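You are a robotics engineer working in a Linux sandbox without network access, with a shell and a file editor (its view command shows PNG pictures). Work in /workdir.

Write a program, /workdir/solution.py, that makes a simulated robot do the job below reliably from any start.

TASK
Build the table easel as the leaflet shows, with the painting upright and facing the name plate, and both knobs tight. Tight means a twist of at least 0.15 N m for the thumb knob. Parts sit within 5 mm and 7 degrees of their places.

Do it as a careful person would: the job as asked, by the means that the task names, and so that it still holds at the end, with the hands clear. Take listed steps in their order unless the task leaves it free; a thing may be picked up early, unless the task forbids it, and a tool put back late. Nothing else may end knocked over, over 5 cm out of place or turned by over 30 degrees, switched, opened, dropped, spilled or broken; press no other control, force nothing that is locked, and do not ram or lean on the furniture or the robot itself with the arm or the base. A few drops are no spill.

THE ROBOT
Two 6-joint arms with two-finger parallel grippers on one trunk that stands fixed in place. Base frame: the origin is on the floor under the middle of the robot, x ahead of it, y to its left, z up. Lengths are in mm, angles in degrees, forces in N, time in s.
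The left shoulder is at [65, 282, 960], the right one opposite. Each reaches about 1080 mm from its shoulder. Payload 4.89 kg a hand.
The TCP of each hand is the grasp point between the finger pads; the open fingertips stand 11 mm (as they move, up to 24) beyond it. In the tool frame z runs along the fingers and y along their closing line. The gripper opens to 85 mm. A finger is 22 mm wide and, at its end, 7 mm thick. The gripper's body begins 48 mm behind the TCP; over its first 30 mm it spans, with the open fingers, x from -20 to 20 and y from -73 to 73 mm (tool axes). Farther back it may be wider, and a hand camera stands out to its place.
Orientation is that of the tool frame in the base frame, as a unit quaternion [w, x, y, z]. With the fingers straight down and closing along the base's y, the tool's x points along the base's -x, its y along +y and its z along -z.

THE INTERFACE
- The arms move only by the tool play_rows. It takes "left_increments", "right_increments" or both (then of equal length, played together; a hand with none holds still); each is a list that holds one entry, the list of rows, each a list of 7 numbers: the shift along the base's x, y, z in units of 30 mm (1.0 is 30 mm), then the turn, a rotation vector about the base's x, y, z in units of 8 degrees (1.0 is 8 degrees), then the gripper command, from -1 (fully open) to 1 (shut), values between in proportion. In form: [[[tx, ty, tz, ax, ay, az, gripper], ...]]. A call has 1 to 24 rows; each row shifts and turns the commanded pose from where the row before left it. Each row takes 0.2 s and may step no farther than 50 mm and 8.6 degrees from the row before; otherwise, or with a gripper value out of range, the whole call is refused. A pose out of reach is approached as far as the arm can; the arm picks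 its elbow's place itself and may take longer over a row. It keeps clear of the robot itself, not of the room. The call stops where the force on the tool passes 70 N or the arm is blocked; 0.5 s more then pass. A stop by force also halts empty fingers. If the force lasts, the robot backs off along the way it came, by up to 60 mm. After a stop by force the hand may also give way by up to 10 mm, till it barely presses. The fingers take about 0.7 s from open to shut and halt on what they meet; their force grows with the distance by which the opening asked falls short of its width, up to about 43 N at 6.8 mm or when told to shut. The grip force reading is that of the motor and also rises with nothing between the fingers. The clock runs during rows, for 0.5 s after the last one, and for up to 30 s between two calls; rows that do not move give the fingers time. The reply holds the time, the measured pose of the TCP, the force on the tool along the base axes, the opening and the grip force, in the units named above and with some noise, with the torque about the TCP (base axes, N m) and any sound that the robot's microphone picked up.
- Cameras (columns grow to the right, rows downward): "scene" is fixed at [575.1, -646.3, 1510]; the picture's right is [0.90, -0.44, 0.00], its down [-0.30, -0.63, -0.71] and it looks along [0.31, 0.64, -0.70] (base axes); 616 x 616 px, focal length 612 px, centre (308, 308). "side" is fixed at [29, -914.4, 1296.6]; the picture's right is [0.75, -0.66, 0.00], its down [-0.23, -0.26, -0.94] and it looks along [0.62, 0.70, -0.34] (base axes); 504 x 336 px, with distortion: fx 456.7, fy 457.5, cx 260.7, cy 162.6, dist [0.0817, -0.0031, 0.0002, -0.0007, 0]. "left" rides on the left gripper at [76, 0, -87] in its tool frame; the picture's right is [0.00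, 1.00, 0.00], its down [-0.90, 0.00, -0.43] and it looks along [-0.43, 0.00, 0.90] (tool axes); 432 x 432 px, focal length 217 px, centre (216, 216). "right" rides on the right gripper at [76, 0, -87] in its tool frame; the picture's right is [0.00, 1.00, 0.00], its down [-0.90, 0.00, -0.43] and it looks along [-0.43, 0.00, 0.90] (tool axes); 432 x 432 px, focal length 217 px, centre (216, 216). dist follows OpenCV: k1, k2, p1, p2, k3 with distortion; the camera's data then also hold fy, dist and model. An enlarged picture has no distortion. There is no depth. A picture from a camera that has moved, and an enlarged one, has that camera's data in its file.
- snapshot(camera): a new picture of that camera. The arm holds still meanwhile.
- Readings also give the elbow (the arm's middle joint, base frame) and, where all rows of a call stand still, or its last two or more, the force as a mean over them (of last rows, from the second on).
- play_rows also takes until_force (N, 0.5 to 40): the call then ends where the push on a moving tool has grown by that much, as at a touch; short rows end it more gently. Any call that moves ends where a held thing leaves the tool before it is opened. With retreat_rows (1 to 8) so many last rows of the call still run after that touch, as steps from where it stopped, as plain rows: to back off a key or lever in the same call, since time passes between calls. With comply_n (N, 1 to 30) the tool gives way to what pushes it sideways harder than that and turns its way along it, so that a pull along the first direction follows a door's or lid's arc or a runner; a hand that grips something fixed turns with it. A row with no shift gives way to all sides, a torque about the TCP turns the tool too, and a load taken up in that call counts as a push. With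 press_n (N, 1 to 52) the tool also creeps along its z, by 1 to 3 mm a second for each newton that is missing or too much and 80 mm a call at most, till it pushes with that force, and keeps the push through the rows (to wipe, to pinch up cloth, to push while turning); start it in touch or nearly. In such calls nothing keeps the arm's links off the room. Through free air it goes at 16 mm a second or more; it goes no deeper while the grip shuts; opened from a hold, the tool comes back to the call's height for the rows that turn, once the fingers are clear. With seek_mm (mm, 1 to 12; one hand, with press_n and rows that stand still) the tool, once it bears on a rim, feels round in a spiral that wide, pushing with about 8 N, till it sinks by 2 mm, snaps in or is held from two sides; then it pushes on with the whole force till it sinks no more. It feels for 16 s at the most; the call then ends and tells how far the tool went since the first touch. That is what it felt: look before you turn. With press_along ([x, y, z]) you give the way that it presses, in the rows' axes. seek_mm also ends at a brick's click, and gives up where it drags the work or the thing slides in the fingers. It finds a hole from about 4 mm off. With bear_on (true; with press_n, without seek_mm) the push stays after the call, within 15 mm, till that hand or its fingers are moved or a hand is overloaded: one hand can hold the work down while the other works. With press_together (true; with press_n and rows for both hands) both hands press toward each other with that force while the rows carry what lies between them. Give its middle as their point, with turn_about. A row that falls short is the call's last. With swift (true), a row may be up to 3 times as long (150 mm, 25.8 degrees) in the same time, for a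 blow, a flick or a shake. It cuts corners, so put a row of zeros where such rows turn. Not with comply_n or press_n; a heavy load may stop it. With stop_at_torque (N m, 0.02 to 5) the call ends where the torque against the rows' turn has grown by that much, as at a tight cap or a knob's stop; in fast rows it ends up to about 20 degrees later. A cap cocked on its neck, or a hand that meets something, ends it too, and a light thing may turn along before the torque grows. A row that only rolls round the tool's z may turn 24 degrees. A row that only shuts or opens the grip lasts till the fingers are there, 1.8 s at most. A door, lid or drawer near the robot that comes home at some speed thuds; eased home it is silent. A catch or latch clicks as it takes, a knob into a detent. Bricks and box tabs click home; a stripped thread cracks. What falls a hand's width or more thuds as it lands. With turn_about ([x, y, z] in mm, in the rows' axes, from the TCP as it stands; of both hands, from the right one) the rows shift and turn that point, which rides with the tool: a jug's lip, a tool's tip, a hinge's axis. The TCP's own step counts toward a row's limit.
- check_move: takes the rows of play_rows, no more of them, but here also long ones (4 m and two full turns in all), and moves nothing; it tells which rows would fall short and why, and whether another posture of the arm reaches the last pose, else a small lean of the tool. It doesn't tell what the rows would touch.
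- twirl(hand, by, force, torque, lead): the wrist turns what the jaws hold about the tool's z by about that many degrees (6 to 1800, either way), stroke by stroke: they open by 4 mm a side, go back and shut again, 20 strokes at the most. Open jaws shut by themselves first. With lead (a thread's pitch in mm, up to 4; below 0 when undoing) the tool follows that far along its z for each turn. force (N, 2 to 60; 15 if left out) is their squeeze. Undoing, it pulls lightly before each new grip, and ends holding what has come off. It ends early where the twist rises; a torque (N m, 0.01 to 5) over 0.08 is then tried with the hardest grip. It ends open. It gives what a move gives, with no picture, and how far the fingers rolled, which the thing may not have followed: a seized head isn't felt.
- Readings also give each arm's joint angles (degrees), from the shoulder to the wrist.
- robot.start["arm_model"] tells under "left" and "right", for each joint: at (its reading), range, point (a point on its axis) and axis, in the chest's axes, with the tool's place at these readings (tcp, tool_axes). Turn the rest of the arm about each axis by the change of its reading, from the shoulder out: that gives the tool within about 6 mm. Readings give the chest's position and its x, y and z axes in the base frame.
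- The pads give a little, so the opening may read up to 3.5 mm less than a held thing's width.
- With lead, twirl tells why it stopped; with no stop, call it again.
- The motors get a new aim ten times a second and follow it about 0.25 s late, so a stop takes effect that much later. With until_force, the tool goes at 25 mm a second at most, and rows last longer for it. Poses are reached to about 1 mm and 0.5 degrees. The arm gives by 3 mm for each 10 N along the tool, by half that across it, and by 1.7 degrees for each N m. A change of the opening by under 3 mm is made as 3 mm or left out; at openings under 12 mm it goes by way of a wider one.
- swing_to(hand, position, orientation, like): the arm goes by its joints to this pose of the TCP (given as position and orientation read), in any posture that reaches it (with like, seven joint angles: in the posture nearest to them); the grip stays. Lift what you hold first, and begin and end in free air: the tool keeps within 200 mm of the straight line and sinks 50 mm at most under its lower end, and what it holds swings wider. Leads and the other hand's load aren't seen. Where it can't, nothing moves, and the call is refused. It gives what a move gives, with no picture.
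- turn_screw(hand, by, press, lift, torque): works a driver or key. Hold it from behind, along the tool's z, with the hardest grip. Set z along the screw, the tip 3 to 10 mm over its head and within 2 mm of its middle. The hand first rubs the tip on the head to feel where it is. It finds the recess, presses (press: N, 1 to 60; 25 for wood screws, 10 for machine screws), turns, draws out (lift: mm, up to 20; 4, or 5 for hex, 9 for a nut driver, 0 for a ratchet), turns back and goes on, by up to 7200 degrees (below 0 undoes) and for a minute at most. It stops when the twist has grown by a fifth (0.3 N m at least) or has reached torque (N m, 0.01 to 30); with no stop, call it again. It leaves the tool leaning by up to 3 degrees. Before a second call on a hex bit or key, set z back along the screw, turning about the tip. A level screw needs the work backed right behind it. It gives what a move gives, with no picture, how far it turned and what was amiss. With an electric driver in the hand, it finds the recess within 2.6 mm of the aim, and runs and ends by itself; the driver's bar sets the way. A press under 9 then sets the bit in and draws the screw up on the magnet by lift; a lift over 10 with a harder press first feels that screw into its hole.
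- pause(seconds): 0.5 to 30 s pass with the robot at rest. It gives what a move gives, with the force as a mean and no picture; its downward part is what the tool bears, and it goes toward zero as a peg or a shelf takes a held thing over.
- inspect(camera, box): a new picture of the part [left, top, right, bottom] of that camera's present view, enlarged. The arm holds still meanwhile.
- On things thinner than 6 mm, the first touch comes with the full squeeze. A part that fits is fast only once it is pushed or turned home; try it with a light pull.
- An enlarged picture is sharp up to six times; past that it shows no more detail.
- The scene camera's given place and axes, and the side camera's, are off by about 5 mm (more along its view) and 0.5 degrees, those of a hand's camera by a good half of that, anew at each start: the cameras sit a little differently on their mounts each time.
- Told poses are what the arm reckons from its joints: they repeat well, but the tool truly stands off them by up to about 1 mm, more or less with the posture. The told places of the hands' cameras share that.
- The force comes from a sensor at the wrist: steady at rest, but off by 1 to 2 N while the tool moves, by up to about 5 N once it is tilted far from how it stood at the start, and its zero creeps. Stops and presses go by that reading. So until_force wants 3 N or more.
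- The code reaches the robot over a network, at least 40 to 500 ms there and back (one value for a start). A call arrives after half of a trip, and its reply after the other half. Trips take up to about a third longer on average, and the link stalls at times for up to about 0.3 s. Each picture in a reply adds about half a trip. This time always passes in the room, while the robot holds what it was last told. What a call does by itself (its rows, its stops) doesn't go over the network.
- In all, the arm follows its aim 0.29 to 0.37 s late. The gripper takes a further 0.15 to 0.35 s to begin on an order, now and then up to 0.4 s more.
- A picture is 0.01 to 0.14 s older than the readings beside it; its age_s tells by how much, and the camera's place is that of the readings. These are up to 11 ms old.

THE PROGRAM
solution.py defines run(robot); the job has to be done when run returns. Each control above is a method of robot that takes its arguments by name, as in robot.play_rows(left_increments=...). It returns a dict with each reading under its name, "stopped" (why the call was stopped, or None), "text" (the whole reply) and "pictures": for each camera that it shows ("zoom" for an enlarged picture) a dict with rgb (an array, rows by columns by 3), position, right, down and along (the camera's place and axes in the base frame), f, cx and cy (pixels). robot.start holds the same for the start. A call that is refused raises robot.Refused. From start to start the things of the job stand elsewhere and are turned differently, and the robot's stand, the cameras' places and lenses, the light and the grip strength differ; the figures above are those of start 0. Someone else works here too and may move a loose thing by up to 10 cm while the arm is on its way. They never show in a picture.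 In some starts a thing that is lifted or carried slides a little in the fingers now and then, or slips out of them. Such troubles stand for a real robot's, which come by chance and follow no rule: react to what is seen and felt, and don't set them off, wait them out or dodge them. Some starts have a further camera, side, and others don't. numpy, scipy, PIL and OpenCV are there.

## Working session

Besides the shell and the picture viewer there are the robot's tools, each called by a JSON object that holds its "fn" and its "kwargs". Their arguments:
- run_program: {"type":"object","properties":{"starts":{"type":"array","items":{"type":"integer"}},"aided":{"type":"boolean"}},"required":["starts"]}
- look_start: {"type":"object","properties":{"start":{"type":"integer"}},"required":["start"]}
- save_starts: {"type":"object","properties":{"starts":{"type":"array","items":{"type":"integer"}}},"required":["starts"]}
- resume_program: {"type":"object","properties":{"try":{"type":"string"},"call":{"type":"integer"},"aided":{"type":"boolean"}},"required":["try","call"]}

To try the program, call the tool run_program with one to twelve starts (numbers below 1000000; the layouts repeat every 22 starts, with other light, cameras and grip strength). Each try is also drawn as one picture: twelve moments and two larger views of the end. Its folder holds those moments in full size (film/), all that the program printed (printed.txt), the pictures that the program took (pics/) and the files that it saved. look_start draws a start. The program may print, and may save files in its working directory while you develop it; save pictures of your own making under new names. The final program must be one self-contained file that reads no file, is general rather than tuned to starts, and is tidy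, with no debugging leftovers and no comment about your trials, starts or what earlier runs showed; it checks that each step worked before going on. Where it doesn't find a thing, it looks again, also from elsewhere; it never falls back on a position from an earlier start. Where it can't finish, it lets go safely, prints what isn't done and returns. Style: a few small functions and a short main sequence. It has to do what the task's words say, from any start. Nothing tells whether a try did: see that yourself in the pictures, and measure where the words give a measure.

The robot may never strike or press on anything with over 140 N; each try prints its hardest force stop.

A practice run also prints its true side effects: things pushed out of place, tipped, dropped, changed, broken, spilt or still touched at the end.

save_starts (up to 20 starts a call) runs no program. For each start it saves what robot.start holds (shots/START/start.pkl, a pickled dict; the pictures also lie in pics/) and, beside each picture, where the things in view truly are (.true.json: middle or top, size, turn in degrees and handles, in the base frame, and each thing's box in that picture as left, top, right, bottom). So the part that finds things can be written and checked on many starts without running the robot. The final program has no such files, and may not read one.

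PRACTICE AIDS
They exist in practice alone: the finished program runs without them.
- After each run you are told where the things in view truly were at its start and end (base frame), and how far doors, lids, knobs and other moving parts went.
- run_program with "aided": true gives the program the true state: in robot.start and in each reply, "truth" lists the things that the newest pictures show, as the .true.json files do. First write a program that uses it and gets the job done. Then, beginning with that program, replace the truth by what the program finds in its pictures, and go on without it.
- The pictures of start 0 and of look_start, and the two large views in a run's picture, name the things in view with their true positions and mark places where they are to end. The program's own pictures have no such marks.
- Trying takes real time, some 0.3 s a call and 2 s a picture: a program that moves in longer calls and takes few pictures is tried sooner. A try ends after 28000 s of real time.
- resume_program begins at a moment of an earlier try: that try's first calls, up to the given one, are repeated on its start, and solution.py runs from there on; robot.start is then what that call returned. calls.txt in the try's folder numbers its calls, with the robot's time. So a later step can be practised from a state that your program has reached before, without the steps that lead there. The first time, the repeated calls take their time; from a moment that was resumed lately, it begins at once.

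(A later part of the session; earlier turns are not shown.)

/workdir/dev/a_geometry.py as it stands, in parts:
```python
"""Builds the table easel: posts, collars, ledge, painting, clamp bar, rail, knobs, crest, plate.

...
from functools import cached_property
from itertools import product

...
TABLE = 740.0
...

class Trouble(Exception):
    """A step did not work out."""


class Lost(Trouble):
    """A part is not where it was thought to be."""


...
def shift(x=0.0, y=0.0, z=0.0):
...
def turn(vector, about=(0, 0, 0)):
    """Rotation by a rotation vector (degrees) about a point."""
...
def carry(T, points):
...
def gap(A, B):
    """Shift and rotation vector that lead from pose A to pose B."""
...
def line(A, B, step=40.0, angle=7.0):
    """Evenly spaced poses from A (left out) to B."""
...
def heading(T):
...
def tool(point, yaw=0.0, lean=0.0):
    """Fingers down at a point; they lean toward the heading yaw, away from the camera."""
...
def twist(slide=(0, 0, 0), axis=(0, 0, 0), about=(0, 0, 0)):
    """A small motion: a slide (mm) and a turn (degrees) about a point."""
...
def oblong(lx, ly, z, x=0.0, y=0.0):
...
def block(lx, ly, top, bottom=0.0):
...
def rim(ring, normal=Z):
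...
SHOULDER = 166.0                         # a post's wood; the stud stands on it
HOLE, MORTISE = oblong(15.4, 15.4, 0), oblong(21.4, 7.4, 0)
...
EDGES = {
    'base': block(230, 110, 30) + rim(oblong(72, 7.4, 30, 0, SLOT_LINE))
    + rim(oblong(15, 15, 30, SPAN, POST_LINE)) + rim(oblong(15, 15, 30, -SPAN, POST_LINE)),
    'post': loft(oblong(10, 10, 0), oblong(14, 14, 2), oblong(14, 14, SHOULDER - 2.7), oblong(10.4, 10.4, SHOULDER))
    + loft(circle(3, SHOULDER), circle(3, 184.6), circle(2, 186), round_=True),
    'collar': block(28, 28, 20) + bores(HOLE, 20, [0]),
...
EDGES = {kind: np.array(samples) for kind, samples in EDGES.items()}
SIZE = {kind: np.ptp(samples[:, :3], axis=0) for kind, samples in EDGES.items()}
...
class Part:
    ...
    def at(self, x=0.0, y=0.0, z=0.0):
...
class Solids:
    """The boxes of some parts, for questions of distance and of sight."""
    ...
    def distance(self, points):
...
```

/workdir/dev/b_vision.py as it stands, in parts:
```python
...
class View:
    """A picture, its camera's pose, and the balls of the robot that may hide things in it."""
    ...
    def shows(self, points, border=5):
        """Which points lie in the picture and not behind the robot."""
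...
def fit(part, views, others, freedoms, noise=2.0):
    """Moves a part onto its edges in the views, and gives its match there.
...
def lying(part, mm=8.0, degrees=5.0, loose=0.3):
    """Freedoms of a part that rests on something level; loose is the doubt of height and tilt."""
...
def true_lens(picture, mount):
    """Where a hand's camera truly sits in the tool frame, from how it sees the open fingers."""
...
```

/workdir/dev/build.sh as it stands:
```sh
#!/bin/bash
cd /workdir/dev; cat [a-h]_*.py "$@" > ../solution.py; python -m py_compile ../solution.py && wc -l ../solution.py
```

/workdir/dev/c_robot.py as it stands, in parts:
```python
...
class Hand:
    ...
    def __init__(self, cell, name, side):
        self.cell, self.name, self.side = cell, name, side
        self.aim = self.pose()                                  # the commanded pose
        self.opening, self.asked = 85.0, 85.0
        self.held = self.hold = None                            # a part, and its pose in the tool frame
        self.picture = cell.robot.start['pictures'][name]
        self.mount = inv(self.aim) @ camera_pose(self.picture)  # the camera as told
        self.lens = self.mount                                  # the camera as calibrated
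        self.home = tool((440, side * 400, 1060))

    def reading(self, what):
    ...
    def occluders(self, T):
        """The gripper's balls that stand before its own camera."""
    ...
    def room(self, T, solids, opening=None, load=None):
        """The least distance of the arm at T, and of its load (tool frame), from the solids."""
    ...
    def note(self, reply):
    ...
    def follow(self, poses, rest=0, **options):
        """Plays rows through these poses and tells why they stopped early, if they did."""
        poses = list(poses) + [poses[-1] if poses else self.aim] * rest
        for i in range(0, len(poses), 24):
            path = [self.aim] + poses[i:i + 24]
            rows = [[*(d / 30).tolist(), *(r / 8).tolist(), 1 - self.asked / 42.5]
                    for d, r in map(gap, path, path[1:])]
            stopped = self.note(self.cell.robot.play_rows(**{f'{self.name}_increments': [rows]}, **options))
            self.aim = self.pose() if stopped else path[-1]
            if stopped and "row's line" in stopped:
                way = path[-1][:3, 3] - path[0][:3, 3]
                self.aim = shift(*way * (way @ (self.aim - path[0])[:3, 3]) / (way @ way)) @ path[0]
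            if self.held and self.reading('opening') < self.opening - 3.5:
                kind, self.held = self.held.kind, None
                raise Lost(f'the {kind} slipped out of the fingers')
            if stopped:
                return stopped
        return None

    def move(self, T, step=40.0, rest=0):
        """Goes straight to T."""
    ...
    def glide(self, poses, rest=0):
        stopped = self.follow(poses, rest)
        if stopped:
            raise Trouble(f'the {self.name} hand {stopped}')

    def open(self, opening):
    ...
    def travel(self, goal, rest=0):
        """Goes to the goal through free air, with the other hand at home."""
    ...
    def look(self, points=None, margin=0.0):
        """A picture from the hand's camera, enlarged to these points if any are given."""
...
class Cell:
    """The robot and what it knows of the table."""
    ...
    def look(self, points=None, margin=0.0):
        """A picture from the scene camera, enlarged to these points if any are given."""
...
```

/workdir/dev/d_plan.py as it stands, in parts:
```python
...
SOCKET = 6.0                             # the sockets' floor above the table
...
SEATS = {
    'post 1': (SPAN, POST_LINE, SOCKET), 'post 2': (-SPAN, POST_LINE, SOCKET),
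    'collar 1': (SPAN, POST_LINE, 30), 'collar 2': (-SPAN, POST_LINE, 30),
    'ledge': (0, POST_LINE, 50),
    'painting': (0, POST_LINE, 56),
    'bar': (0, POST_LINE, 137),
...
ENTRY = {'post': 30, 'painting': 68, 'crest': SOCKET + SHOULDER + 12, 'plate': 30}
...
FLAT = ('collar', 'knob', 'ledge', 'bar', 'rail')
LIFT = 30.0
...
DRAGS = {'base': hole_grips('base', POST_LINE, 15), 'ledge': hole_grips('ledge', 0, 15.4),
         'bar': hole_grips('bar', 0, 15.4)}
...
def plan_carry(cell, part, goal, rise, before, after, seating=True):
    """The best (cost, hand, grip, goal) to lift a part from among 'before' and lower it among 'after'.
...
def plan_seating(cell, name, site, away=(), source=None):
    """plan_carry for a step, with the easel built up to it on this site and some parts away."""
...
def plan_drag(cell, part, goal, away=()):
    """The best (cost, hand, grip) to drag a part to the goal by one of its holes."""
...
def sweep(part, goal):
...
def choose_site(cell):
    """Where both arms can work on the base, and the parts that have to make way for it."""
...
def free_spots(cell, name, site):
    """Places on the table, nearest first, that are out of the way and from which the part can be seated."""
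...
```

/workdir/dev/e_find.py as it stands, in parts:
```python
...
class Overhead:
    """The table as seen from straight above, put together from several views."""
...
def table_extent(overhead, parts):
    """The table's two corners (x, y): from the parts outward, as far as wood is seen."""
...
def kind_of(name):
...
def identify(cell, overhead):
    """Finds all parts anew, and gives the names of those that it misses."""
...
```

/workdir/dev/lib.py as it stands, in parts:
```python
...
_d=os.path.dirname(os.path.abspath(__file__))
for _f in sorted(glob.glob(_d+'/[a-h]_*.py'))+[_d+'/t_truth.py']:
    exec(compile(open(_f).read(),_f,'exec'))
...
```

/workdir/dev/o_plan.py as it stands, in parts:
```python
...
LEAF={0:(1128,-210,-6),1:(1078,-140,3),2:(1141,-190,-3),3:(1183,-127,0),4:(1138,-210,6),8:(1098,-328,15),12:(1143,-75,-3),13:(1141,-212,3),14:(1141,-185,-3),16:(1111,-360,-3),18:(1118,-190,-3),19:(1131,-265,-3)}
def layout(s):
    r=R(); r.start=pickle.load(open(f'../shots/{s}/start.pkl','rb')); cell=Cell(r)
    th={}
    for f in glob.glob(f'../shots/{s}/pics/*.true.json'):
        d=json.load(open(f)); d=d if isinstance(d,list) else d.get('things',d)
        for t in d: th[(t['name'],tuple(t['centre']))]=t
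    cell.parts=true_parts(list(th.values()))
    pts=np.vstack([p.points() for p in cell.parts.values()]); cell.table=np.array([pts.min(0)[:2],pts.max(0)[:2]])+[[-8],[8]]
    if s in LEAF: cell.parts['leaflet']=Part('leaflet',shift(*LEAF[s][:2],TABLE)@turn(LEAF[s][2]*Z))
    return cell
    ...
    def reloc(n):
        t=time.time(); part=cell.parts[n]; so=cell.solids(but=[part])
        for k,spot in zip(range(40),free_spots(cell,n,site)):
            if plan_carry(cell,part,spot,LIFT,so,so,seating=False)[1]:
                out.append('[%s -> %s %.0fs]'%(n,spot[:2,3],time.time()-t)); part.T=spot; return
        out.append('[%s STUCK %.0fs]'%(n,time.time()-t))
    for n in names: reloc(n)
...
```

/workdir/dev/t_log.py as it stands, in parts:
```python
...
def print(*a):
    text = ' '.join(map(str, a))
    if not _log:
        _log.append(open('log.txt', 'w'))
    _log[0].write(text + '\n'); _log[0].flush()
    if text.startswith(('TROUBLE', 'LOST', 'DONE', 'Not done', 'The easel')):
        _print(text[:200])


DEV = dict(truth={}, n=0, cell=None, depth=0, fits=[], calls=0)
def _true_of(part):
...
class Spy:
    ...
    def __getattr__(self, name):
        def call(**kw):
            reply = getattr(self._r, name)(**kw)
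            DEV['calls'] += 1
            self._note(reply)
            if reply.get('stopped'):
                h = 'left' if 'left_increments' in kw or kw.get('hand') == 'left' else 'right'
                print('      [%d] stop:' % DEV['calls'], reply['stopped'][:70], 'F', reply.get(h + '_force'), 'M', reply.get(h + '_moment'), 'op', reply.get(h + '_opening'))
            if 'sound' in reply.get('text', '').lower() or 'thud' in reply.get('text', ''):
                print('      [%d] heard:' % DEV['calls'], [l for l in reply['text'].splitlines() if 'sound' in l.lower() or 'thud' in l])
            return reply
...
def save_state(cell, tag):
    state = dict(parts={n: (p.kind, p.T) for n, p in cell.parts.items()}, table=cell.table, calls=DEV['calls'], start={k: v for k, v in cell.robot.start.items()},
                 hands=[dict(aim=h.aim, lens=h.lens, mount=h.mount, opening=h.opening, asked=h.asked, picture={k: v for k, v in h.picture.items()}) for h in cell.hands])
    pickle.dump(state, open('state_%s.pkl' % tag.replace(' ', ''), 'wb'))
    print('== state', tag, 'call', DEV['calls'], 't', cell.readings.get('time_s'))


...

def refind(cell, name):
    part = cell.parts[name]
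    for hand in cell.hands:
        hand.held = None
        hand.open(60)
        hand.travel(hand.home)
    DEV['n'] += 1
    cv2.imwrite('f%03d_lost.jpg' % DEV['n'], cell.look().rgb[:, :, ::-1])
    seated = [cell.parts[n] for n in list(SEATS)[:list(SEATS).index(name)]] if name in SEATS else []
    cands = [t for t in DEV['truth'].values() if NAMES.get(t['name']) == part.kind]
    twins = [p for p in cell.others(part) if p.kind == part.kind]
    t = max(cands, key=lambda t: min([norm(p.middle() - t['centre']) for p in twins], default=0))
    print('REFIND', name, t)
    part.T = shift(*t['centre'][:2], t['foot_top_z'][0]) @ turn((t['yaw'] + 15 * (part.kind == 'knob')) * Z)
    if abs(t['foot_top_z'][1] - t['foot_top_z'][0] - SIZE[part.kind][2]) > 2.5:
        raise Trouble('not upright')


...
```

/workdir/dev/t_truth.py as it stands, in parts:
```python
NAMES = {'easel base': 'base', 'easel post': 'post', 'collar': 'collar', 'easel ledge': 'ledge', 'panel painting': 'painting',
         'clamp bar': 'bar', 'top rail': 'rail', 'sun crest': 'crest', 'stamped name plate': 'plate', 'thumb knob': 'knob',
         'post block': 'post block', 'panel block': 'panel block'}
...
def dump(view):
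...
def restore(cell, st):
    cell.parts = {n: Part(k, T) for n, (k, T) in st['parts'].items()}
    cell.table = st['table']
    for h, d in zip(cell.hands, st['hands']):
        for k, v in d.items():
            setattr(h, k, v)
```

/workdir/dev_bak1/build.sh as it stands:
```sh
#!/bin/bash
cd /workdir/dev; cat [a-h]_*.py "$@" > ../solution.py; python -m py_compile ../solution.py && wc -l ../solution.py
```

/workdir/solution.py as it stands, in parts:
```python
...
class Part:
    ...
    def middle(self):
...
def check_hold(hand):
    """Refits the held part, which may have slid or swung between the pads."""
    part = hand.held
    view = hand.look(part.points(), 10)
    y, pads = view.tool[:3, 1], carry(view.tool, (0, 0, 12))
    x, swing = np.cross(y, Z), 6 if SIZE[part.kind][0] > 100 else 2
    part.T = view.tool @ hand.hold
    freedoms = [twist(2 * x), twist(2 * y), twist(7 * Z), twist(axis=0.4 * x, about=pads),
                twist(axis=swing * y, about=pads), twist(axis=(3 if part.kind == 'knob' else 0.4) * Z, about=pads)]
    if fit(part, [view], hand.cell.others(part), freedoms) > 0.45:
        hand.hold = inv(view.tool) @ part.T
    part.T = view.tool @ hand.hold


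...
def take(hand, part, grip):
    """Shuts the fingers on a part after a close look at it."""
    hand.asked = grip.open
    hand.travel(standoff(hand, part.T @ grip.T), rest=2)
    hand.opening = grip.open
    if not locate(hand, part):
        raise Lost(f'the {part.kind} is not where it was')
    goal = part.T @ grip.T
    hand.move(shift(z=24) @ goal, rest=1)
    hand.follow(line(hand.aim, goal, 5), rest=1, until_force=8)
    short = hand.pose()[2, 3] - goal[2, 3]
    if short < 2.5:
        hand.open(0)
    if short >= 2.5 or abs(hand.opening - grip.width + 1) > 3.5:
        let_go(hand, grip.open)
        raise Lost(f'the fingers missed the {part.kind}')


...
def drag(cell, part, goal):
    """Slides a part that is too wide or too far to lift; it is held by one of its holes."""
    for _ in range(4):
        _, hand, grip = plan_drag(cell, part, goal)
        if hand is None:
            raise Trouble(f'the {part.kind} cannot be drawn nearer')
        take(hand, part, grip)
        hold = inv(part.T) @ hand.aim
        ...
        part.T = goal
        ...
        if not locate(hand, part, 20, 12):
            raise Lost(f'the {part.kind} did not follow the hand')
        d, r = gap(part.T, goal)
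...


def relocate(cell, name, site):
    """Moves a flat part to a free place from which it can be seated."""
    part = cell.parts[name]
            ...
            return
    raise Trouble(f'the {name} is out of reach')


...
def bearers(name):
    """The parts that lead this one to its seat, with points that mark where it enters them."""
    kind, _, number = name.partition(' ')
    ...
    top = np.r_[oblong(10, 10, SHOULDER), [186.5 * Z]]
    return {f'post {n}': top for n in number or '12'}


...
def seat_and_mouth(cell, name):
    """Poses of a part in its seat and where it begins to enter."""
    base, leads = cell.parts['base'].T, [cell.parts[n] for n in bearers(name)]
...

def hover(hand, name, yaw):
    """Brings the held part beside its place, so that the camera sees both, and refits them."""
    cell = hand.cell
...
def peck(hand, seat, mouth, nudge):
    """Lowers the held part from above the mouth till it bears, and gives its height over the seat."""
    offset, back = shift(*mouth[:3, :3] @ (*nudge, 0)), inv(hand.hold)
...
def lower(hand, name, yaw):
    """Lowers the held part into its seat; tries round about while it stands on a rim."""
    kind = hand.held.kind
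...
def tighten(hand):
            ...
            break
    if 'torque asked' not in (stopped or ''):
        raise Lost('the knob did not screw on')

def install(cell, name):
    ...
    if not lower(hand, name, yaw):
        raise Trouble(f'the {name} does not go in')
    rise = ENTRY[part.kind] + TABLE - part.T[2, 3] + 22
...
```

```bash
cd /workdir/dev; cp -r /workdir/dev /workdir/dev_bak2; cat > f_job.py <<'E'


# ---------------------------------------------------------------- looking

def calibrate(hand):
    """Finds how the hand's camera truly sits; tries other backgrounds if the fingers don't stand out."""
    lens = true_lens(hand.picture, hand.mount)
    for x, y in ((730, 280), (730, 500), (600, 400)):
        if lens is None:
            hand.travel(tool((x, hand.side * y, 1080)), rest=2)
            lens = true_lens(hand.cell.robot.snapshot(camera=hand.name)['pictures'][hand.name], hand.mount)
    if lens is None:
        raise Trouble(f'the {hand.name} camera does not show its fingers clearly')
    hand.lens = lens


def take_stock(cell):
    """Looks over the whole table, and once more from other places if a part is missing."""
    views = []
    for x, places in ((730, (500, 280, 60)), (790, (400, 170, -30))):
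        for hand, y in product(cell.hands, places):
            hand.travel(tool((x, hand.side * y, 1080), 0, 5), rest=2)
            views.append(hand.look())
        overhead = Overhead(views)
        if not identify(cell, overhead):
            break
    missing = [name for name in ('base', *SEATS) if name not in cell.parts]
    if missing:
        raise Trouble(f'not found: {", ".join(missing)}')
    cell.table = table_extent(overhead, cell.others())


def standoffs(hand, T):
    """Free poses a little short of T, from which the camera sees what lies there."""
    solids = hand.cell.solids()
    poses = [shift(z=up) @ T @ shift(z=-back) for back, up in ((55, 30), (30, 50), (75, 15), (0, 75), (25, 30))]
    return [pose for pose in poses if hand.room(pose, solids, hand.asked) > 6] + [shift(z=LIFT) @ T]


def locate(hand, part, T, mm=7.0, degrees=5.0):
    """Refits a part from a little short of the tool pose T, and tells whether it is there."""
    others, poses = hand.cell.others(part), standoffs(hand, T)
    for pose in poses[:1] + poses[-2:-1]:
        hand.travel(pose, rest=2)
        guess, view = Part(part.kind, part.T), hand.look(part.points(), mm + 8)
        if fit(guess, [view], others, lying(guess, mm, 15 if part.kind in ('collar', 'knob') else degrees)) > 0.5:
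            part.T = guess.T
            return True
    return False


def check_hold(hand):
    """Refits the held part, which may have slid or swung between the pads."""
    part = hand.held
    view = hand.look(part.points(), 10)
    y, pads = view.tool[:3, 1], carry(view.tool, (0, 0, 12))
    x, swing = np.cross(y, Z), 6 if SIZE[part.kind][0] > 50 else 2
    part.T = view.tool @ hand.hold
    freedoms = [twist(2 * x), twist(2 * y), twist(7 * Z), twist(axis=0.4 * x, about=pads),
                twist(axis=swing * y, about=pads), twist(axis=(3 if part.kind == 'knob' else 0.4) * Z, about=pads)]
    if fit(part, [view], hand.cell.others(part), freedoms) > 0.45:
        hand.hold = inv(view.tool) @ part.T
    part.T = view.tool @ hand.hold


# ---------------------------------------------------------------- handling

def take(hand, part, grip):
    """Shuts the fingers on a part after a close look at it."""
    hand.asked = hand.opening = grip.open
    if not locate(hand, part, part.T @ grip.T):
        raise Lost(f'the {part.kind} is not where it was', part)
    goal = part.T @ grip.T
    hand.move(shift(z=24) @ goal, rest=1)
    hand.follow(line(hand.aim, goal, 5), rest=1, until_force=8)
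    short = hand.pose()[2, 3] - goal[2, 3]
    if short < 2.5:
        hand.open(0)
    if short >= 2.5 or abs(hand.opening - grip.width + 1) > 3.5:
        let_go(hand, grip.open)
        raise Lost(f'the fingers missed the {part.kind}', part)


def let_go(hand, opening, rise=LIFT):
    hand.held = None
    hand.open(opening)
    hand.move(shift(z=rise) @ hand.aim, 20)


def pick(hand, part, grip):
    take(hand, part, grip)
    hand.held, hand.hold, hand.source = part, inv(grip.T), part.T
    hand.move(shift(z=LIFT) @ hand.aim, 10)


def put_down(hand, spot):
    """Sets the held part down on the table, or back in its block."""
    part = hand.held
    hand.travel(shift(z=LIFT) @ spot @ inv(hand.hold), rest=1)
    check_hold(hand)
    hand.move(shift(z=22) @ spot @ inv(hand.hold), rest=1)
    hand.follow(line(hand.aim, shift(z=-27) @ hand.aim, 4), until_force=5)
    part.T = spot
    let_go(hand, hand.opening + 12)


def drag(cell, part, goal):
    """Slides a part that is too wide or too far to lift; it is held by one of its holes."""
    for _ in range(4):
        _, hand, grip = plan_drag(cell, part, goal)
        if hand is None:
            raise Trouble(f'the {part.kind} cannot be drawn nearer')
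        take(hand, part, grip)
        hold = inv(part.T) @ hand.aim
        hand.glide([T @ hold for T in line(part.T, goal, 12, 3)], rest=1)
        part.T = goal
        let_go(hand, grip.open, 15)
        if not locate(hand, part, goal @ grip.T, 20, 12):
            raise Lost(f'the {part.kind} did not follow the hand', part)
        d, r = gap(part.T, goal)
        if norm(d) < 12 and norm(r) < 6:
            return


def relocate(cell, name, site):
    """Moves a flat part to a free place from which it can be seated."""
    part = cell.parts[name]
    spot, hand, grip = plan_relocation(cell, name, site)
    if spot is None:
        raise Trouble(f'the {name} is out of reach')
    if hand is None:
        drag(cell, part, spot)
    else:
        pick(hand, part, grip)
        put_down(hand, spot)


def place_base(cell):
    """Draws the base to where both arms reach it; parts in the way are set aside."""
    site, away = choose_site(cell)
    for name in SEATS:
        if cell.parts[name] in away:
            relocate(cell, name, site)
    if site is not cell.parts['base'].T:
        drag(cell, cell.parts['base'], site)


# ---------------------------------------------------------------- seating

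def bearers(name):
    """The parts that lead this one to its seat, with points that mark where it enters them."""
    kind, _, number = name.partition(' ')
    if kind in ('post', 'plate'):
        return {'base': oblong(*SIZE[kind][:2], 30, *SEATS[name][:2])}
    if kind in ('painting', 'crest'):
        return {'ledge': oblong(133, 10, 18)} if kind == 'painting' else {'rail': MORTISE + 12 * Z}
    top = np.r_[oblong(10, 10, SHOULDER), [186.5 * Z]]
    return {f'post {n}': top for n in number or '12'}


def vantage(hand, near, marks, tried):
    """The free pose, close to this one and not yet tried, from which the camera best sees these points."""
    cell, part = hand.cell, hand.held
    solids, load = cell.solids(but=[part]), carry(hand.hold, EDGES[part.kind][::4, :3])
    aside = near[:3, 1]
    ahead = np.cross(aside, Z)
    best = (-1e9, near)
    for x, y, z, lean in product((0, 40, 80, 120), (25, -25, 45, -45, 70, -70), (0, 40, 90), (0, 20)):
        T = shift(*x * ahead + y * aside + z * Z) @ near @ turn(-lean * Y)
        cost = (norm((T - near)[:3, 3]) + 3 * lean + norm((T - hand.aim)[:3, 3]) / 10) / 400
        cost += any(norm((T - old)[:3, 3]) < 35 for old in tried)
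        if 1 - cost > best[0] and hand.room(T, solids, load=load) > 8:
            view = View(hand.picture, T @ hand.lens, hand.occluders(T))
            hidden = Solids([*cell.others(part), Part(part.kind, T @ hand.hold)]).hide
            seen = [view.shows(marks + d, 25) & ~hidden(view.eye[:3, 3], marks + d) for d in (3 * aside, -3 * aside)]
            best = max(best, (np.mean(seen) - cost, T), key=lambda option: option[0])
    tried.append(best[1])
    return best[1]


def sight_bearer(hand, part, marks):
    """Refits the part of the easel that the next one goes onto, and tells whether it is there."""
    guess = Part(part.kind, part.T)
    if part.kind == 'post':
        top = part.at(z=175)
        guess.T = shift(*top[:2], TABLE + SOCKET) @ turn(heading(part.T) * Z)
        freedoms = [twist(5 * X), twist(5 * Y), twist(axis=3 * Z, about=top), twist(0.7 * Z),
                    twist(axis=0.5 * X, about=top), twist(axis=0.5 * Y, about=top)]
        views = [hand.look(marks, 18)]
    else:
        freedoms, views = lying(part, 6, 3), [hand.look(part.points(), 8), hand.look(marks, 25)]
        freedoms[3] = twist(Z)
    if fit(guess, views, hand.cell.others(part), freedoms) < 0.45:
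        return False
    part.T = guess.T
    return True


def seat_and_mouth(cell, name):
    """Poses of a part in its seat and where it begins to enter."""
    base, leads = cell.parts['base'].T, [cell.parts[n] for n in bearers(name)]
    seat, lead = base @ shift(*SEATS[name]), leads[0]
    entry = TABLE + ENTRY[kind_of(name)]
    if lead.kind == 'base':
        return seat, shift(z=entry - TABLE - SEATS[name][2]) @ seat
    poses = []
    for height in (TABLE + SEATS[name][2], entry):
        points = np.array([part.at(z=height - part.T[2, 3]) for part in leads])
        along = points[0] - points[1] if len(leads) == 2 else lead.T[:3, 0]
        off = (np.degrees(np.arctan2(along[1], along[0])) - heading(base) + 45) % 90 - 45
        poses.append(shift(*points.mean(0)[:2], height) @ turn((heading(base) + off) * Z))
    return poses


def hover(hand, name, yaw, tried):
    """Brings the held part beside its place, so that the camera sees both, and refits them."""
    cell = hand.cell
    near = shift(z=22) @ seat_and_mouth(cell, name)[1] @ turn(yaw * Z) @ inv(hand.hold)
    for bearer, marks in bearers(name).items():
        marks = carry(cell.parts[bearer].T, marks)
        hand.travel(vantage(hand, near, marks, tried), rest=2)
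        if not sight_bearer(hand, cell.parts[bearer], marks):
            return False
    check_hold(hand)
    return True


PECKS = [(0, 0), (0, 1), (0, -1), (1, 0), (-1, 0), (1, 1), (-1, -1), (1, -1), (-1, 1), (0, 2), (0, -2)]


def withdraw(hand, mouth, height):
    """Lifts the held part straight up to this height over the mouth."""
    hand.move(shift(z=max(0, mouth[2, 3] + height - hand.held.T[2, 3])) @ hand.aim, 10)


def peck(hand, seat, mouth, nudge):
    """Lowers the held part from above the mouth till it bears, and gives its height over the seat."""
    offset, back = shift(*mouth[:3, :3] @ (*nudge, 0)), inv(hand.hold)
    withdraw(hand, mouth, 4)
    hand.move(offset @ shift(z=4) @ mouth @ back, rest=2)
    hand.follow(line(hand.aim, offset @ shift(z=-5) @ seat @ back, 4), until_force=8)
    return hand.held.T[2, 3] - seat[2, 3]


def lower(hand, name, yaw, pecks):
    """Lowers the held part into its seat; tries round about while it stands on a rim."""
    kind = hand.held.kind
    seat, mouth = (T @ turn(yaw * Z) for T in seat_and_mouth(hand.cell, name))
    hand.travel(shift(z=16) @ mouth @ inv(hand.hold))
    limit = peck(hand, seat, mouth, (5, 0)) - 1.3 if kind == 'knob' else 3.5
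    step = 0.9 if kind in ('crest', 'plate') else 1.5
    if any(peck(hand, seat, mouth, np.multiply(nudge, step)) < limit for nudge in pecks):
        return True
    withdraw(hand, mouth, 16)
    return False


def tighten(hand):
    """Screws the held knob down till the twist is well over what counts as tight."""
    knob, hand.held = hand.held, None
    for _ in range(6):
        stopped = hand.note(hand.cell.robot.twirl(hand=hand.name, by=1800, force=20, torque=0.22, lead=1.0))
        hand.aim = hand.pose()
        if stopped:
            break
    if 'torque asked' not in (stopped or ''):
        raise Lost('the knob did not screw on', knob)


def install(cell, name):
    """One step of the leaflet: fetches a part, seats it, and looks whether it stays there."""
    part, site = cell.parts[name], cell.parts['base'].T
    if part.kind in FLAT and plan_seating(cell, name, site)[1] is None:
        relocate(cell, name, site)
    _, hand, grip, goal = plan_seating(cell, name, site)
    if hand is None:
        raise Trouble(f'the {name} is out of reach')
    yaw, tried = heading(inv(site) @ goal), []
    pick(hand, part, grip)
    if not any(hover(hand, name, yaw, tried) and lower(hand, name, yaw, PECKS[:n]) for n in (5, 11, 11)):
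        raise Trouble(f'the {name} does not go in')
    rise = ENTRY[part.kind] + TABLE - part.T[2, 3] + 22
    if part.kind == 'knob':
        tighten(hand)
    let_go(hand, grip.width + 8, rise)
    part.T = seat_and_mouth(cell, name)[0] @ turn(yaw * Z)
    if not locate(hand, part, part.T @ grip.T, 3, 3):
        raise Lost(f'the {name} is not in its seat', part)
    cell.seated.append(name)
E
cat > g_main.py <<'E'


# ---------------------------------------------------------------- the whole job

def clear_hands(cell):
    """Puts back whatever is held, and takes both hands away from the table."""
    for hand in cell.hands:
        if hand.held:
            put_down(hand, hand.source)
    for hand in sorted(cell.hands, key=lambda hand: -norm((hand.aim - hand.home)[:3, 3])):
        hand.travel(hand.home)
        hand.open(85)


def see_through(cell, names, step, *arguments):
    """Does a step; after a mishap it looks over the table anew and tries again."""
    for _ in range(5):
        try:
            return step(cell, *arguments)
        except Trouble as trouble:
            print(f'Trying again: {trouble}.')
            clear_hands(cell)
            cell.parts = {name: part for name, part in cell.parts.items() if part not in trouble.args[1:]}
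            take_stock(cell)
            if names and all(name in cell.seated for name in names):
                return None
    raise Trouble('the same step went wrong five times')


def run(robot):
    cell = Cell(robot)
    try:
        for hand in cell.hands:
            calibrate(hand)
        take_stock(cell)
        see_through(cell, [], place_base)
        for name in SEATS:
            see_through(cell, [name], install, name)
        clear_hands(cell)
        print('The easel is built.')
    except (Trouble, robot.Refused) as trouble:
        print(f'Not done: {", ".join(name for name in SEATS if name not in cell.seated)} ({trouble}).')
        clear_hands(cell)
E
python - <<'E'
s=open('a_geometry.py').read()
s=s.replace('''class Trouble(Exception):
    """A step did not work out."""


class Lost(Trouble):
    """A part is not where it was thought to be."""
''','''class Trouble(Exception):
    """A step did not work out; lost is a part that is not where it was thought to be."""

    def __init__(self, text, lost=None):
        super().__init__(text)
        self.lost = lost
''')
open('a_geometry.py','w').write(s)
for f in ('f_job.py','c_robot.py'):
    s=open(f).read().replace('raise Lost(','raise Trouble(')
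    open(f,'w').write(s)
s=open('g_main.py').read().replace('if part not in trouble.args[1:]','if part is not trouble.lost')
open('g_main.py','w').write(s)
s=open('c_robot.py').read()
s=s.replace('''            if self.held and self.reading('opening') < self.opening - 3.5:
                kind, self.held = self.held.kind, None
                raise Trouble(f'the {kind} slipped out of the fingers')''','''            if self.held and ('left the tool' in (stopped or '') or self.reading('opening') < self.opening - 3.5):
                part, self.held = self.held, None
                raise Trouble(f'the {part.kind} slipped out of the fingers', part)''')
s=s.replace('''        self.held = self.hold = None                            # a part, and its pose in the tool frame
''','''        self.held = self.hold = None                            # a part, and its pose in the tool frame
        self.source = None                                      # where the held part came from
''')
open('c_robot.py','w').write(s)
s=open('d_plan.py').read()
s+='''

def plan_relocation(cell, name, site):
    """The (spot, hand, grip) to carry a flat part to a free spot; without a hand if it has to be dragged."""
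    part, solids = cell.parts[name], cell.solids(but=[cell.parts[name]])
    outlines = np.vstack([other.points(5) for other in cell.others(part)])
    for spot in islice(free_spots(cell, name, site), 150):
        _, hand, grip, _ = plan_carry(cell, part, spot, LIFT, solids, solids, seating=False)
        if hand or (part.kind in DRAGS and sweep(part, spot).distance(outlines).min() > 8
                    and plan_drag(cell, part, spot)[1]):
            return spot, hand, grip
    return None, None, None
'''
open('d_plan.py','w').write(s)
s=open('a_geometry.py').read().replace('from itertools import product','from itertools import islice, product')
open('a_geometry.py','w').write(s)
s=open('o_plan.py').read()
s=s.replace("    if s in LEAF:","""    TB=pickle.load(open('tables.pkl','rb')); mid=(cell.table[0][1]+cell.table[1][1])/2
    cell.table=TB[s] if s in TB else np.array([[578,mid-600],[1050,mid+600]])
    if s in LEAF:""")
s=s.replace('''        t=time.time(); part=cell.parts[n]; so=cell.solids(but=[part])
        for k,spot in zip(range(40),free_spots(cell,n,site)):
            if plan_carry(cell,part,spot,LIFT,so,so,seating=False)[1]:
                out.append('[%s -> %s %.0fs]'%(n,spot[:2,3],time.time()-t)); part.T=spot; return
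''','''        t=time.time(); part=cell.parts[n]
        spot,hand,grip=plan_relocation(cell,n,site)
        if spot is not None:
            out.append('[%s %s %s/%.0f -> %s/%.0f %.0fs]'%(n,'carry' if hand else 'DRAG',part.T[:2,3],heading(part.T),spot[:2,3],heading(spot),time.time()-t)); part.T=spot; return
''')
open('o_plan.py','w').write(s)
E
(python o_plan.py 3 14 18 4 6 16 0 1 2 5 > /tmp/p1.txt 2>&1 &  python o_plan.py 7 8 9 10 11 12 13 15 17 19 > /tmp/p2.txt 2>&1; wait); cat /tmp/p1.txt /tmp/p2.txt
```

```text
3 14s site [700.  40.] -77 from [811.  48.] -77 []
     pos:l0/0 pos:l0/0 col:l35/5 col:l35/5 [ledge DRAG [1006.   -2.]/100 -> [850.  50.]/90 0s] led:l0/2 pai:r0/1 bar:l0/0 rai:r0/1 kno:r0/5 kno:r0/0 cre:l0/1 pla:r22/2
14 15s site [780.   0.] -76 from [803.   2.] -91 []
     pos:l15/2 pos:l0/0 col:r35/5 col:r35/5 [ledge STUCK 41s] led:NoneNone/inf pai:r0/1 bar:l0/1 rai:r0/1 kno:r0/1 kno:r0/6 cre:l0/1 pla:r22/2
18 13s site [780. -20.] -48 from [808.  30.] -3 []
     pos:l15/2 pos:l0/0 col:r42/9 col:r35/6 led:r0/2 pai:r0/1 [bar DRAG [1058.  183.]/81 -> [900. 175.]/90 0s] bar:l0/1 rai:r0/1 kno:r0/1 kno:r0/0 cre:l0/1 pla:r22/2
4 12s site [700. 100.] 131 from [916. 110.] 101 ['ledge']
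     [ledge carry [751. 100.]/-107 -> [750. 475.]/-90 2s] pos:l0/0 pos:l0/0 col:l35/5 col:l35/6 led:l0/2 pai:r0/1 bar:l0/0 rai:l0/0 [knob 1 carry [ 988. -136.]/-79 -> [ 900. -250.]/-79 0s] kno:r0/0 kno:r0/0 cre:l0/0 pla:l-36/5
6 10s site [720. -20.] -83 from [864. -64.] -83 ['ledge']
     [ledge carry [725.  23.]/76 -> [650. 225.]/90 1s] pos:l0/0 pos:l0/0 col:r35/5 col:r35/13 led:l0/3 pai:r0/3 bar:l0/1 rai:r0/0 kno:r0/0 kno:r0/0 cre:l0/1 pla:r22/2
16 13s site [780. -20.] -65 from [ 801. -109.] -95 []
     pos:l15/2 pos:l0/0 [collar 1 carry [902. 112.]/107 -> [875. 100.]/120 0s] col:l35/5 col:l35/7 led:r-30/13 pai:r0/1 bar:l0/0 rai:r0/1 kno:r0/0 kno:r0/1 cre:l0/2 pla:r22/2
0 9s site [720. 100.] 127 from [882. 116.] 172 ['ledge']
     [ledge carry [695. 127.]/-77 -> [775. 350.]/-90 1s] pos:l0/0 pos:l0/0 col:l35/5 [collar 2 carry [1027.  270.]/158 -> [900. 175.]/150 0s] col:l35/5 led:l0/2 pai:r0/1 bar:l0/0 rai:r0/0 [knob 1 carry [937. -51.]/-64 -> [ 875. -100.]/-64 0s] kno:r0/1 kno:l0/0 cre:l0/0 pla:l40/6
1 9s site [720. 140.] 135 from [864. 183.] 180 ['ledge', 'rail']
     [ledge carry [696. 137.]/-88 -> [ 625. -125.]/-90 1s] [rail carry [632. 127.]/92 -> [800. 375.]/90 1s] pos:l0/0 pos:l0/0 [collar 1 carry [956. 352.]/113 -> [900. 225.]/120 0s] col:l35/5 col:l35/5 led:l0/2 pai:r15/4 bar:l0/0 rai:l0/0 kno:l0/0 kno:r0/3 cre:l0/1 pla:l40/6
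2 9s site [740.  80.] -67 from [846. 145.] -52 ['ledge']
     [ledge carry [686. 170.]/-95 -> [775. 300.]/-150 1s] pos:l15/2 pos:l15/2 col:r35/5 col:l35/5 led:l0/2 pai:r0/1 bar:l0/0 rai:l0/0 [knob 1 carry [987. -85.]/-119 -> [ 900. -200.]/-119 0s] kno:r0/1 kno:r0/4 cre:l15/3 pla:r22/2
5 14s site [760.   0.] -62 from [883.  46.] -62 ['ledge']
     [ledge carry [712. 118.]/-79 -> [700. 250.]/-90 0s] pos:l15/2 pos:l15/2 col:r35/5 col:l35/5 led:l0/3 pai:r0/1 bar:l0/0 rai:l0/0 [knob 1 carry [ 958. -214.]/-26 -> [ 900. -350.]/-26 0s] kno:r0/0 kno:r0/1 cre:l15/2 pla:r22/2
7 12s site [780.  40.] -67 from [907.  80.] -97 ['ledge']
     [ledge carry [766. 158.]/-91 -> [625. 150.]/-90 1s] pos:l15/2 pos:l15/2 col:r35/5 col:r35/5 led:l0/2 pai:r15/3 bar:l0/0 rai:l0/0 kno:r0/1 kno:r0/5 cre:l15/2 pla:r22/2
8 17s site [700. -20.] -114 from [884.  94.] -159 ['ledge']
     [ledge carry [683. -10.]/-95 -> [625. 325.]/-90 2s] pos:l0/0 pos:l0/1 col:l35/5 col:l35/5 led:l0/3 pai:r0/0 bar:l0/1 rai:r0/0 kno:r0/0 kno:r0/0 cre:l0/1 pla:r22/2
9 10s site [740. -40.] 126 from [793. -10.] 96 ['ledge']
     [ledge carry [678.  24.]/92 -> [650. 200.]/90 1s] pos:l0/0 pos:l15/2 col:l35/5 col:l35/6 led:r0/2 pai:r0/1 bar:l0/0 rai:r0/1 [knob 1 carry [994.  -7.]/-171 -> [850.  50.]/-171 0s] kno:l0/0 kno:r0/0 cre:l0/0 pla:r15/7
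10 12s site [720. -60.] 175 from [818.  20.] 175 ['ledge']
     [ledge carry [631.  60.]/90 -> [625. 175.]/90 0s] pos:l0/0 pos:l15/2 col:l35/5 col:l35/6 led:r0/2 pai:r0/1 bar:l0/0 rai:r0/1 kno:r0/0 kno:r0/0 cre:l0/0 pla:r22/4
11 6s site [740. -80.] 34 from [904.  99.] 124 []
     pos:l15/2 pos:l15/2 col:l35/5 col:l35/5 led:l0/2 pai:r0/2 bar:l0/0 rai:r0/0 kno:r0/0 kno:r0/0 cre:l15/3 pla:r22/3
12 14s site [720.   0.] -79 from [826.  41.] -109 ['ledge']
     [ledge carry [695.  70.]/-90 -> [750. 400.]/-30 1s] pos:l0/0 pos:l0/0 col:r35/5 col:l35/5 led:l0/2 pai:r0/1 bar:l0/0 rai:r0/1 kno:r0/0 kno:l0/0 cre:l0/1 pla:r22/2
13 11s site [760.   0.] -61 from [841.  -6.] -91 ['ledge']
     [ledge carry [714.  99.]/71 -> [725. 175.]/30 0s] pos:l15/2 pos:l0/1 col:r35/5 col:l35/5 led:l0/2 pai:r0/1 bar:l0/0 rai:l0/0 kno:r0/4 kno:r0/1 cre:l0/1 pla:r22/2
15 11s site [720. -40.] -10 from [893. -42.] -10 []
     pos:l15/2 pos:l0/0 col:l35/6 col:l35/5 led:r-15/3 pai:r0/1 bar:l0/0 rai:r0/0 kno:r0/0 kno:r0/0 cre:l0/0 pla:r22/2
17 11s site [700.  40.] -126 from [930.  90.] 174 ['ledge']
     [ledge carry [688.  -4.]/-93 -> [ 850. -325.]/180 2s] pos:l0/0 pos:l0/0 col:r35/5 col:l35/5 led:r0/2 pai:r0/0 bar:l0/0 rai:r0/0 kno:r0/0 kno:r0/4 cre:l0/1 pla:r22/3
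19 13s site [720. -60.] -5 from [857. -40.] -5 ['ledge']
     [ledge carry [675. -53.]/-89 -> [ 800. -275.]/-120 1s] pos:l15/2 pos:l0/1 col:l35/5 col:l35/5 led:r0/2 pai:r0/1 bar:l0/0 rai:r0/0 kno:r0/0 kno:r0/0 cre:l0/1 pla:r22/3
```

```bash
cd /workdir/dev; python - <<'E'
s=open('t_log.py').read()
i=s.index('def refind(cell, name):')
s=s[:i]+'''_peck, _install, _take_stock, _pick, _drag, _see, _choose = peck, install, take_stock, pick, drag, see_through, choose_site


def peck(hand, seat, mouth, nudge):
    h = _peck(hand, seat, mouth, nudge)
    print('   peck', np.round(nudge, 1), 'above seat %.1f' % h)
    return h


def pick(hand, part, grip):
    print('  pick', part.kind, hand.name, 'lean', grip.lean, 'at', part.at(), round(heading(part.T)))
    return _pick(hand, part, grip)


def drag(cell, part, goal):
    print('  drag', part.kind, part.at(), round(heading(part.T)), '->', goal[:2, 3], round(heading(goal)))
    return _drag(cell, part, goal)


def take_stock(cell):
    DEV['n'] += 1
    if cell.parts:
        cv2.imwrite('f%03d_lost.jpg' % DEV['n'], cell.look().rgb[:, :, ::-1])
        for t in DEV['truth'].values():
            if t['name'] in NAMES and (t.get('tilt') or 0) > 3:
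                print('   TILTED', t)
        save_state(cell, 'lost%d' % DEV['n'])
    try:
        _take_stock(cell)
    finally:
        errs = [(round(norm(p.middle() - _true_of(p)['centre']), 1), n) for n, p in cell.parts.items() if _true_of(p)]
        print('  stock', sorted(errs)[::-1][:4], len(cell.parts), 'table', None if cell.table is None else cell.table.ravel())


def see_through(cell, names, step, *arguments):
    _see(cell, names, step, *arguments)
    save_state(cell, names[0] if names else 'site')
'''
s=s.replace("if text.startswith(('TROUBLE', 'LOST', 'DONE', 'Not done', 'The easel')):","if text.startswith(('Trying', 'Not done', 'The easel')):")
s=s.replace("""            if 'sound' in""","""            if name == 'twirl':
                print('   twirl', reply['fingers rolled'], reply['strokes'], reply['stopped'], reply['time_s'], reply[kw['hand'] + '_position'])
            if 'sound' in""")
s=s.replace("table=cell.table, calls","table=cell.table, seated=list(cell.seated), calls")
open('t_log.py','w').write(s)
s=open('t_truth.py').read()
s=s.replace("    cell.table = st['table']\n","    cell.table, cell.seated = st['table'], list(st['seated'])\n")
open('t_truth.py','w').write(s)
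E
cat > t_job.py <<'E'


_run, _Cell = run, Cell


class Cell(_Cell):
    def __init__(self, robot):
        super().__init__(robot)
        DEV['cell'] = self


def run(robot):
    try:
        _run(Spy(robot))
    except BaseException:
        import traceback
        print(traceback.format_exc())
        raise
    finally:
        pickle.dump(DEV['fits'], open('fits.pkl', 'wb'))
E
./build.sh t_truth.py t_log.py t_job.py; python - <<'E'
import sys; sys.path.insert(0,'/workdir')
import solution
E
python -m pyflakes ../solution.py 2>/dev/null | head; df -h /workdir | tail -1; du -sh ../runs/014_start1
```

```text
1450 ../solution.py
/dev/vda        252G  2.2G   80G   3% /
97M	../runs/014_start1
```

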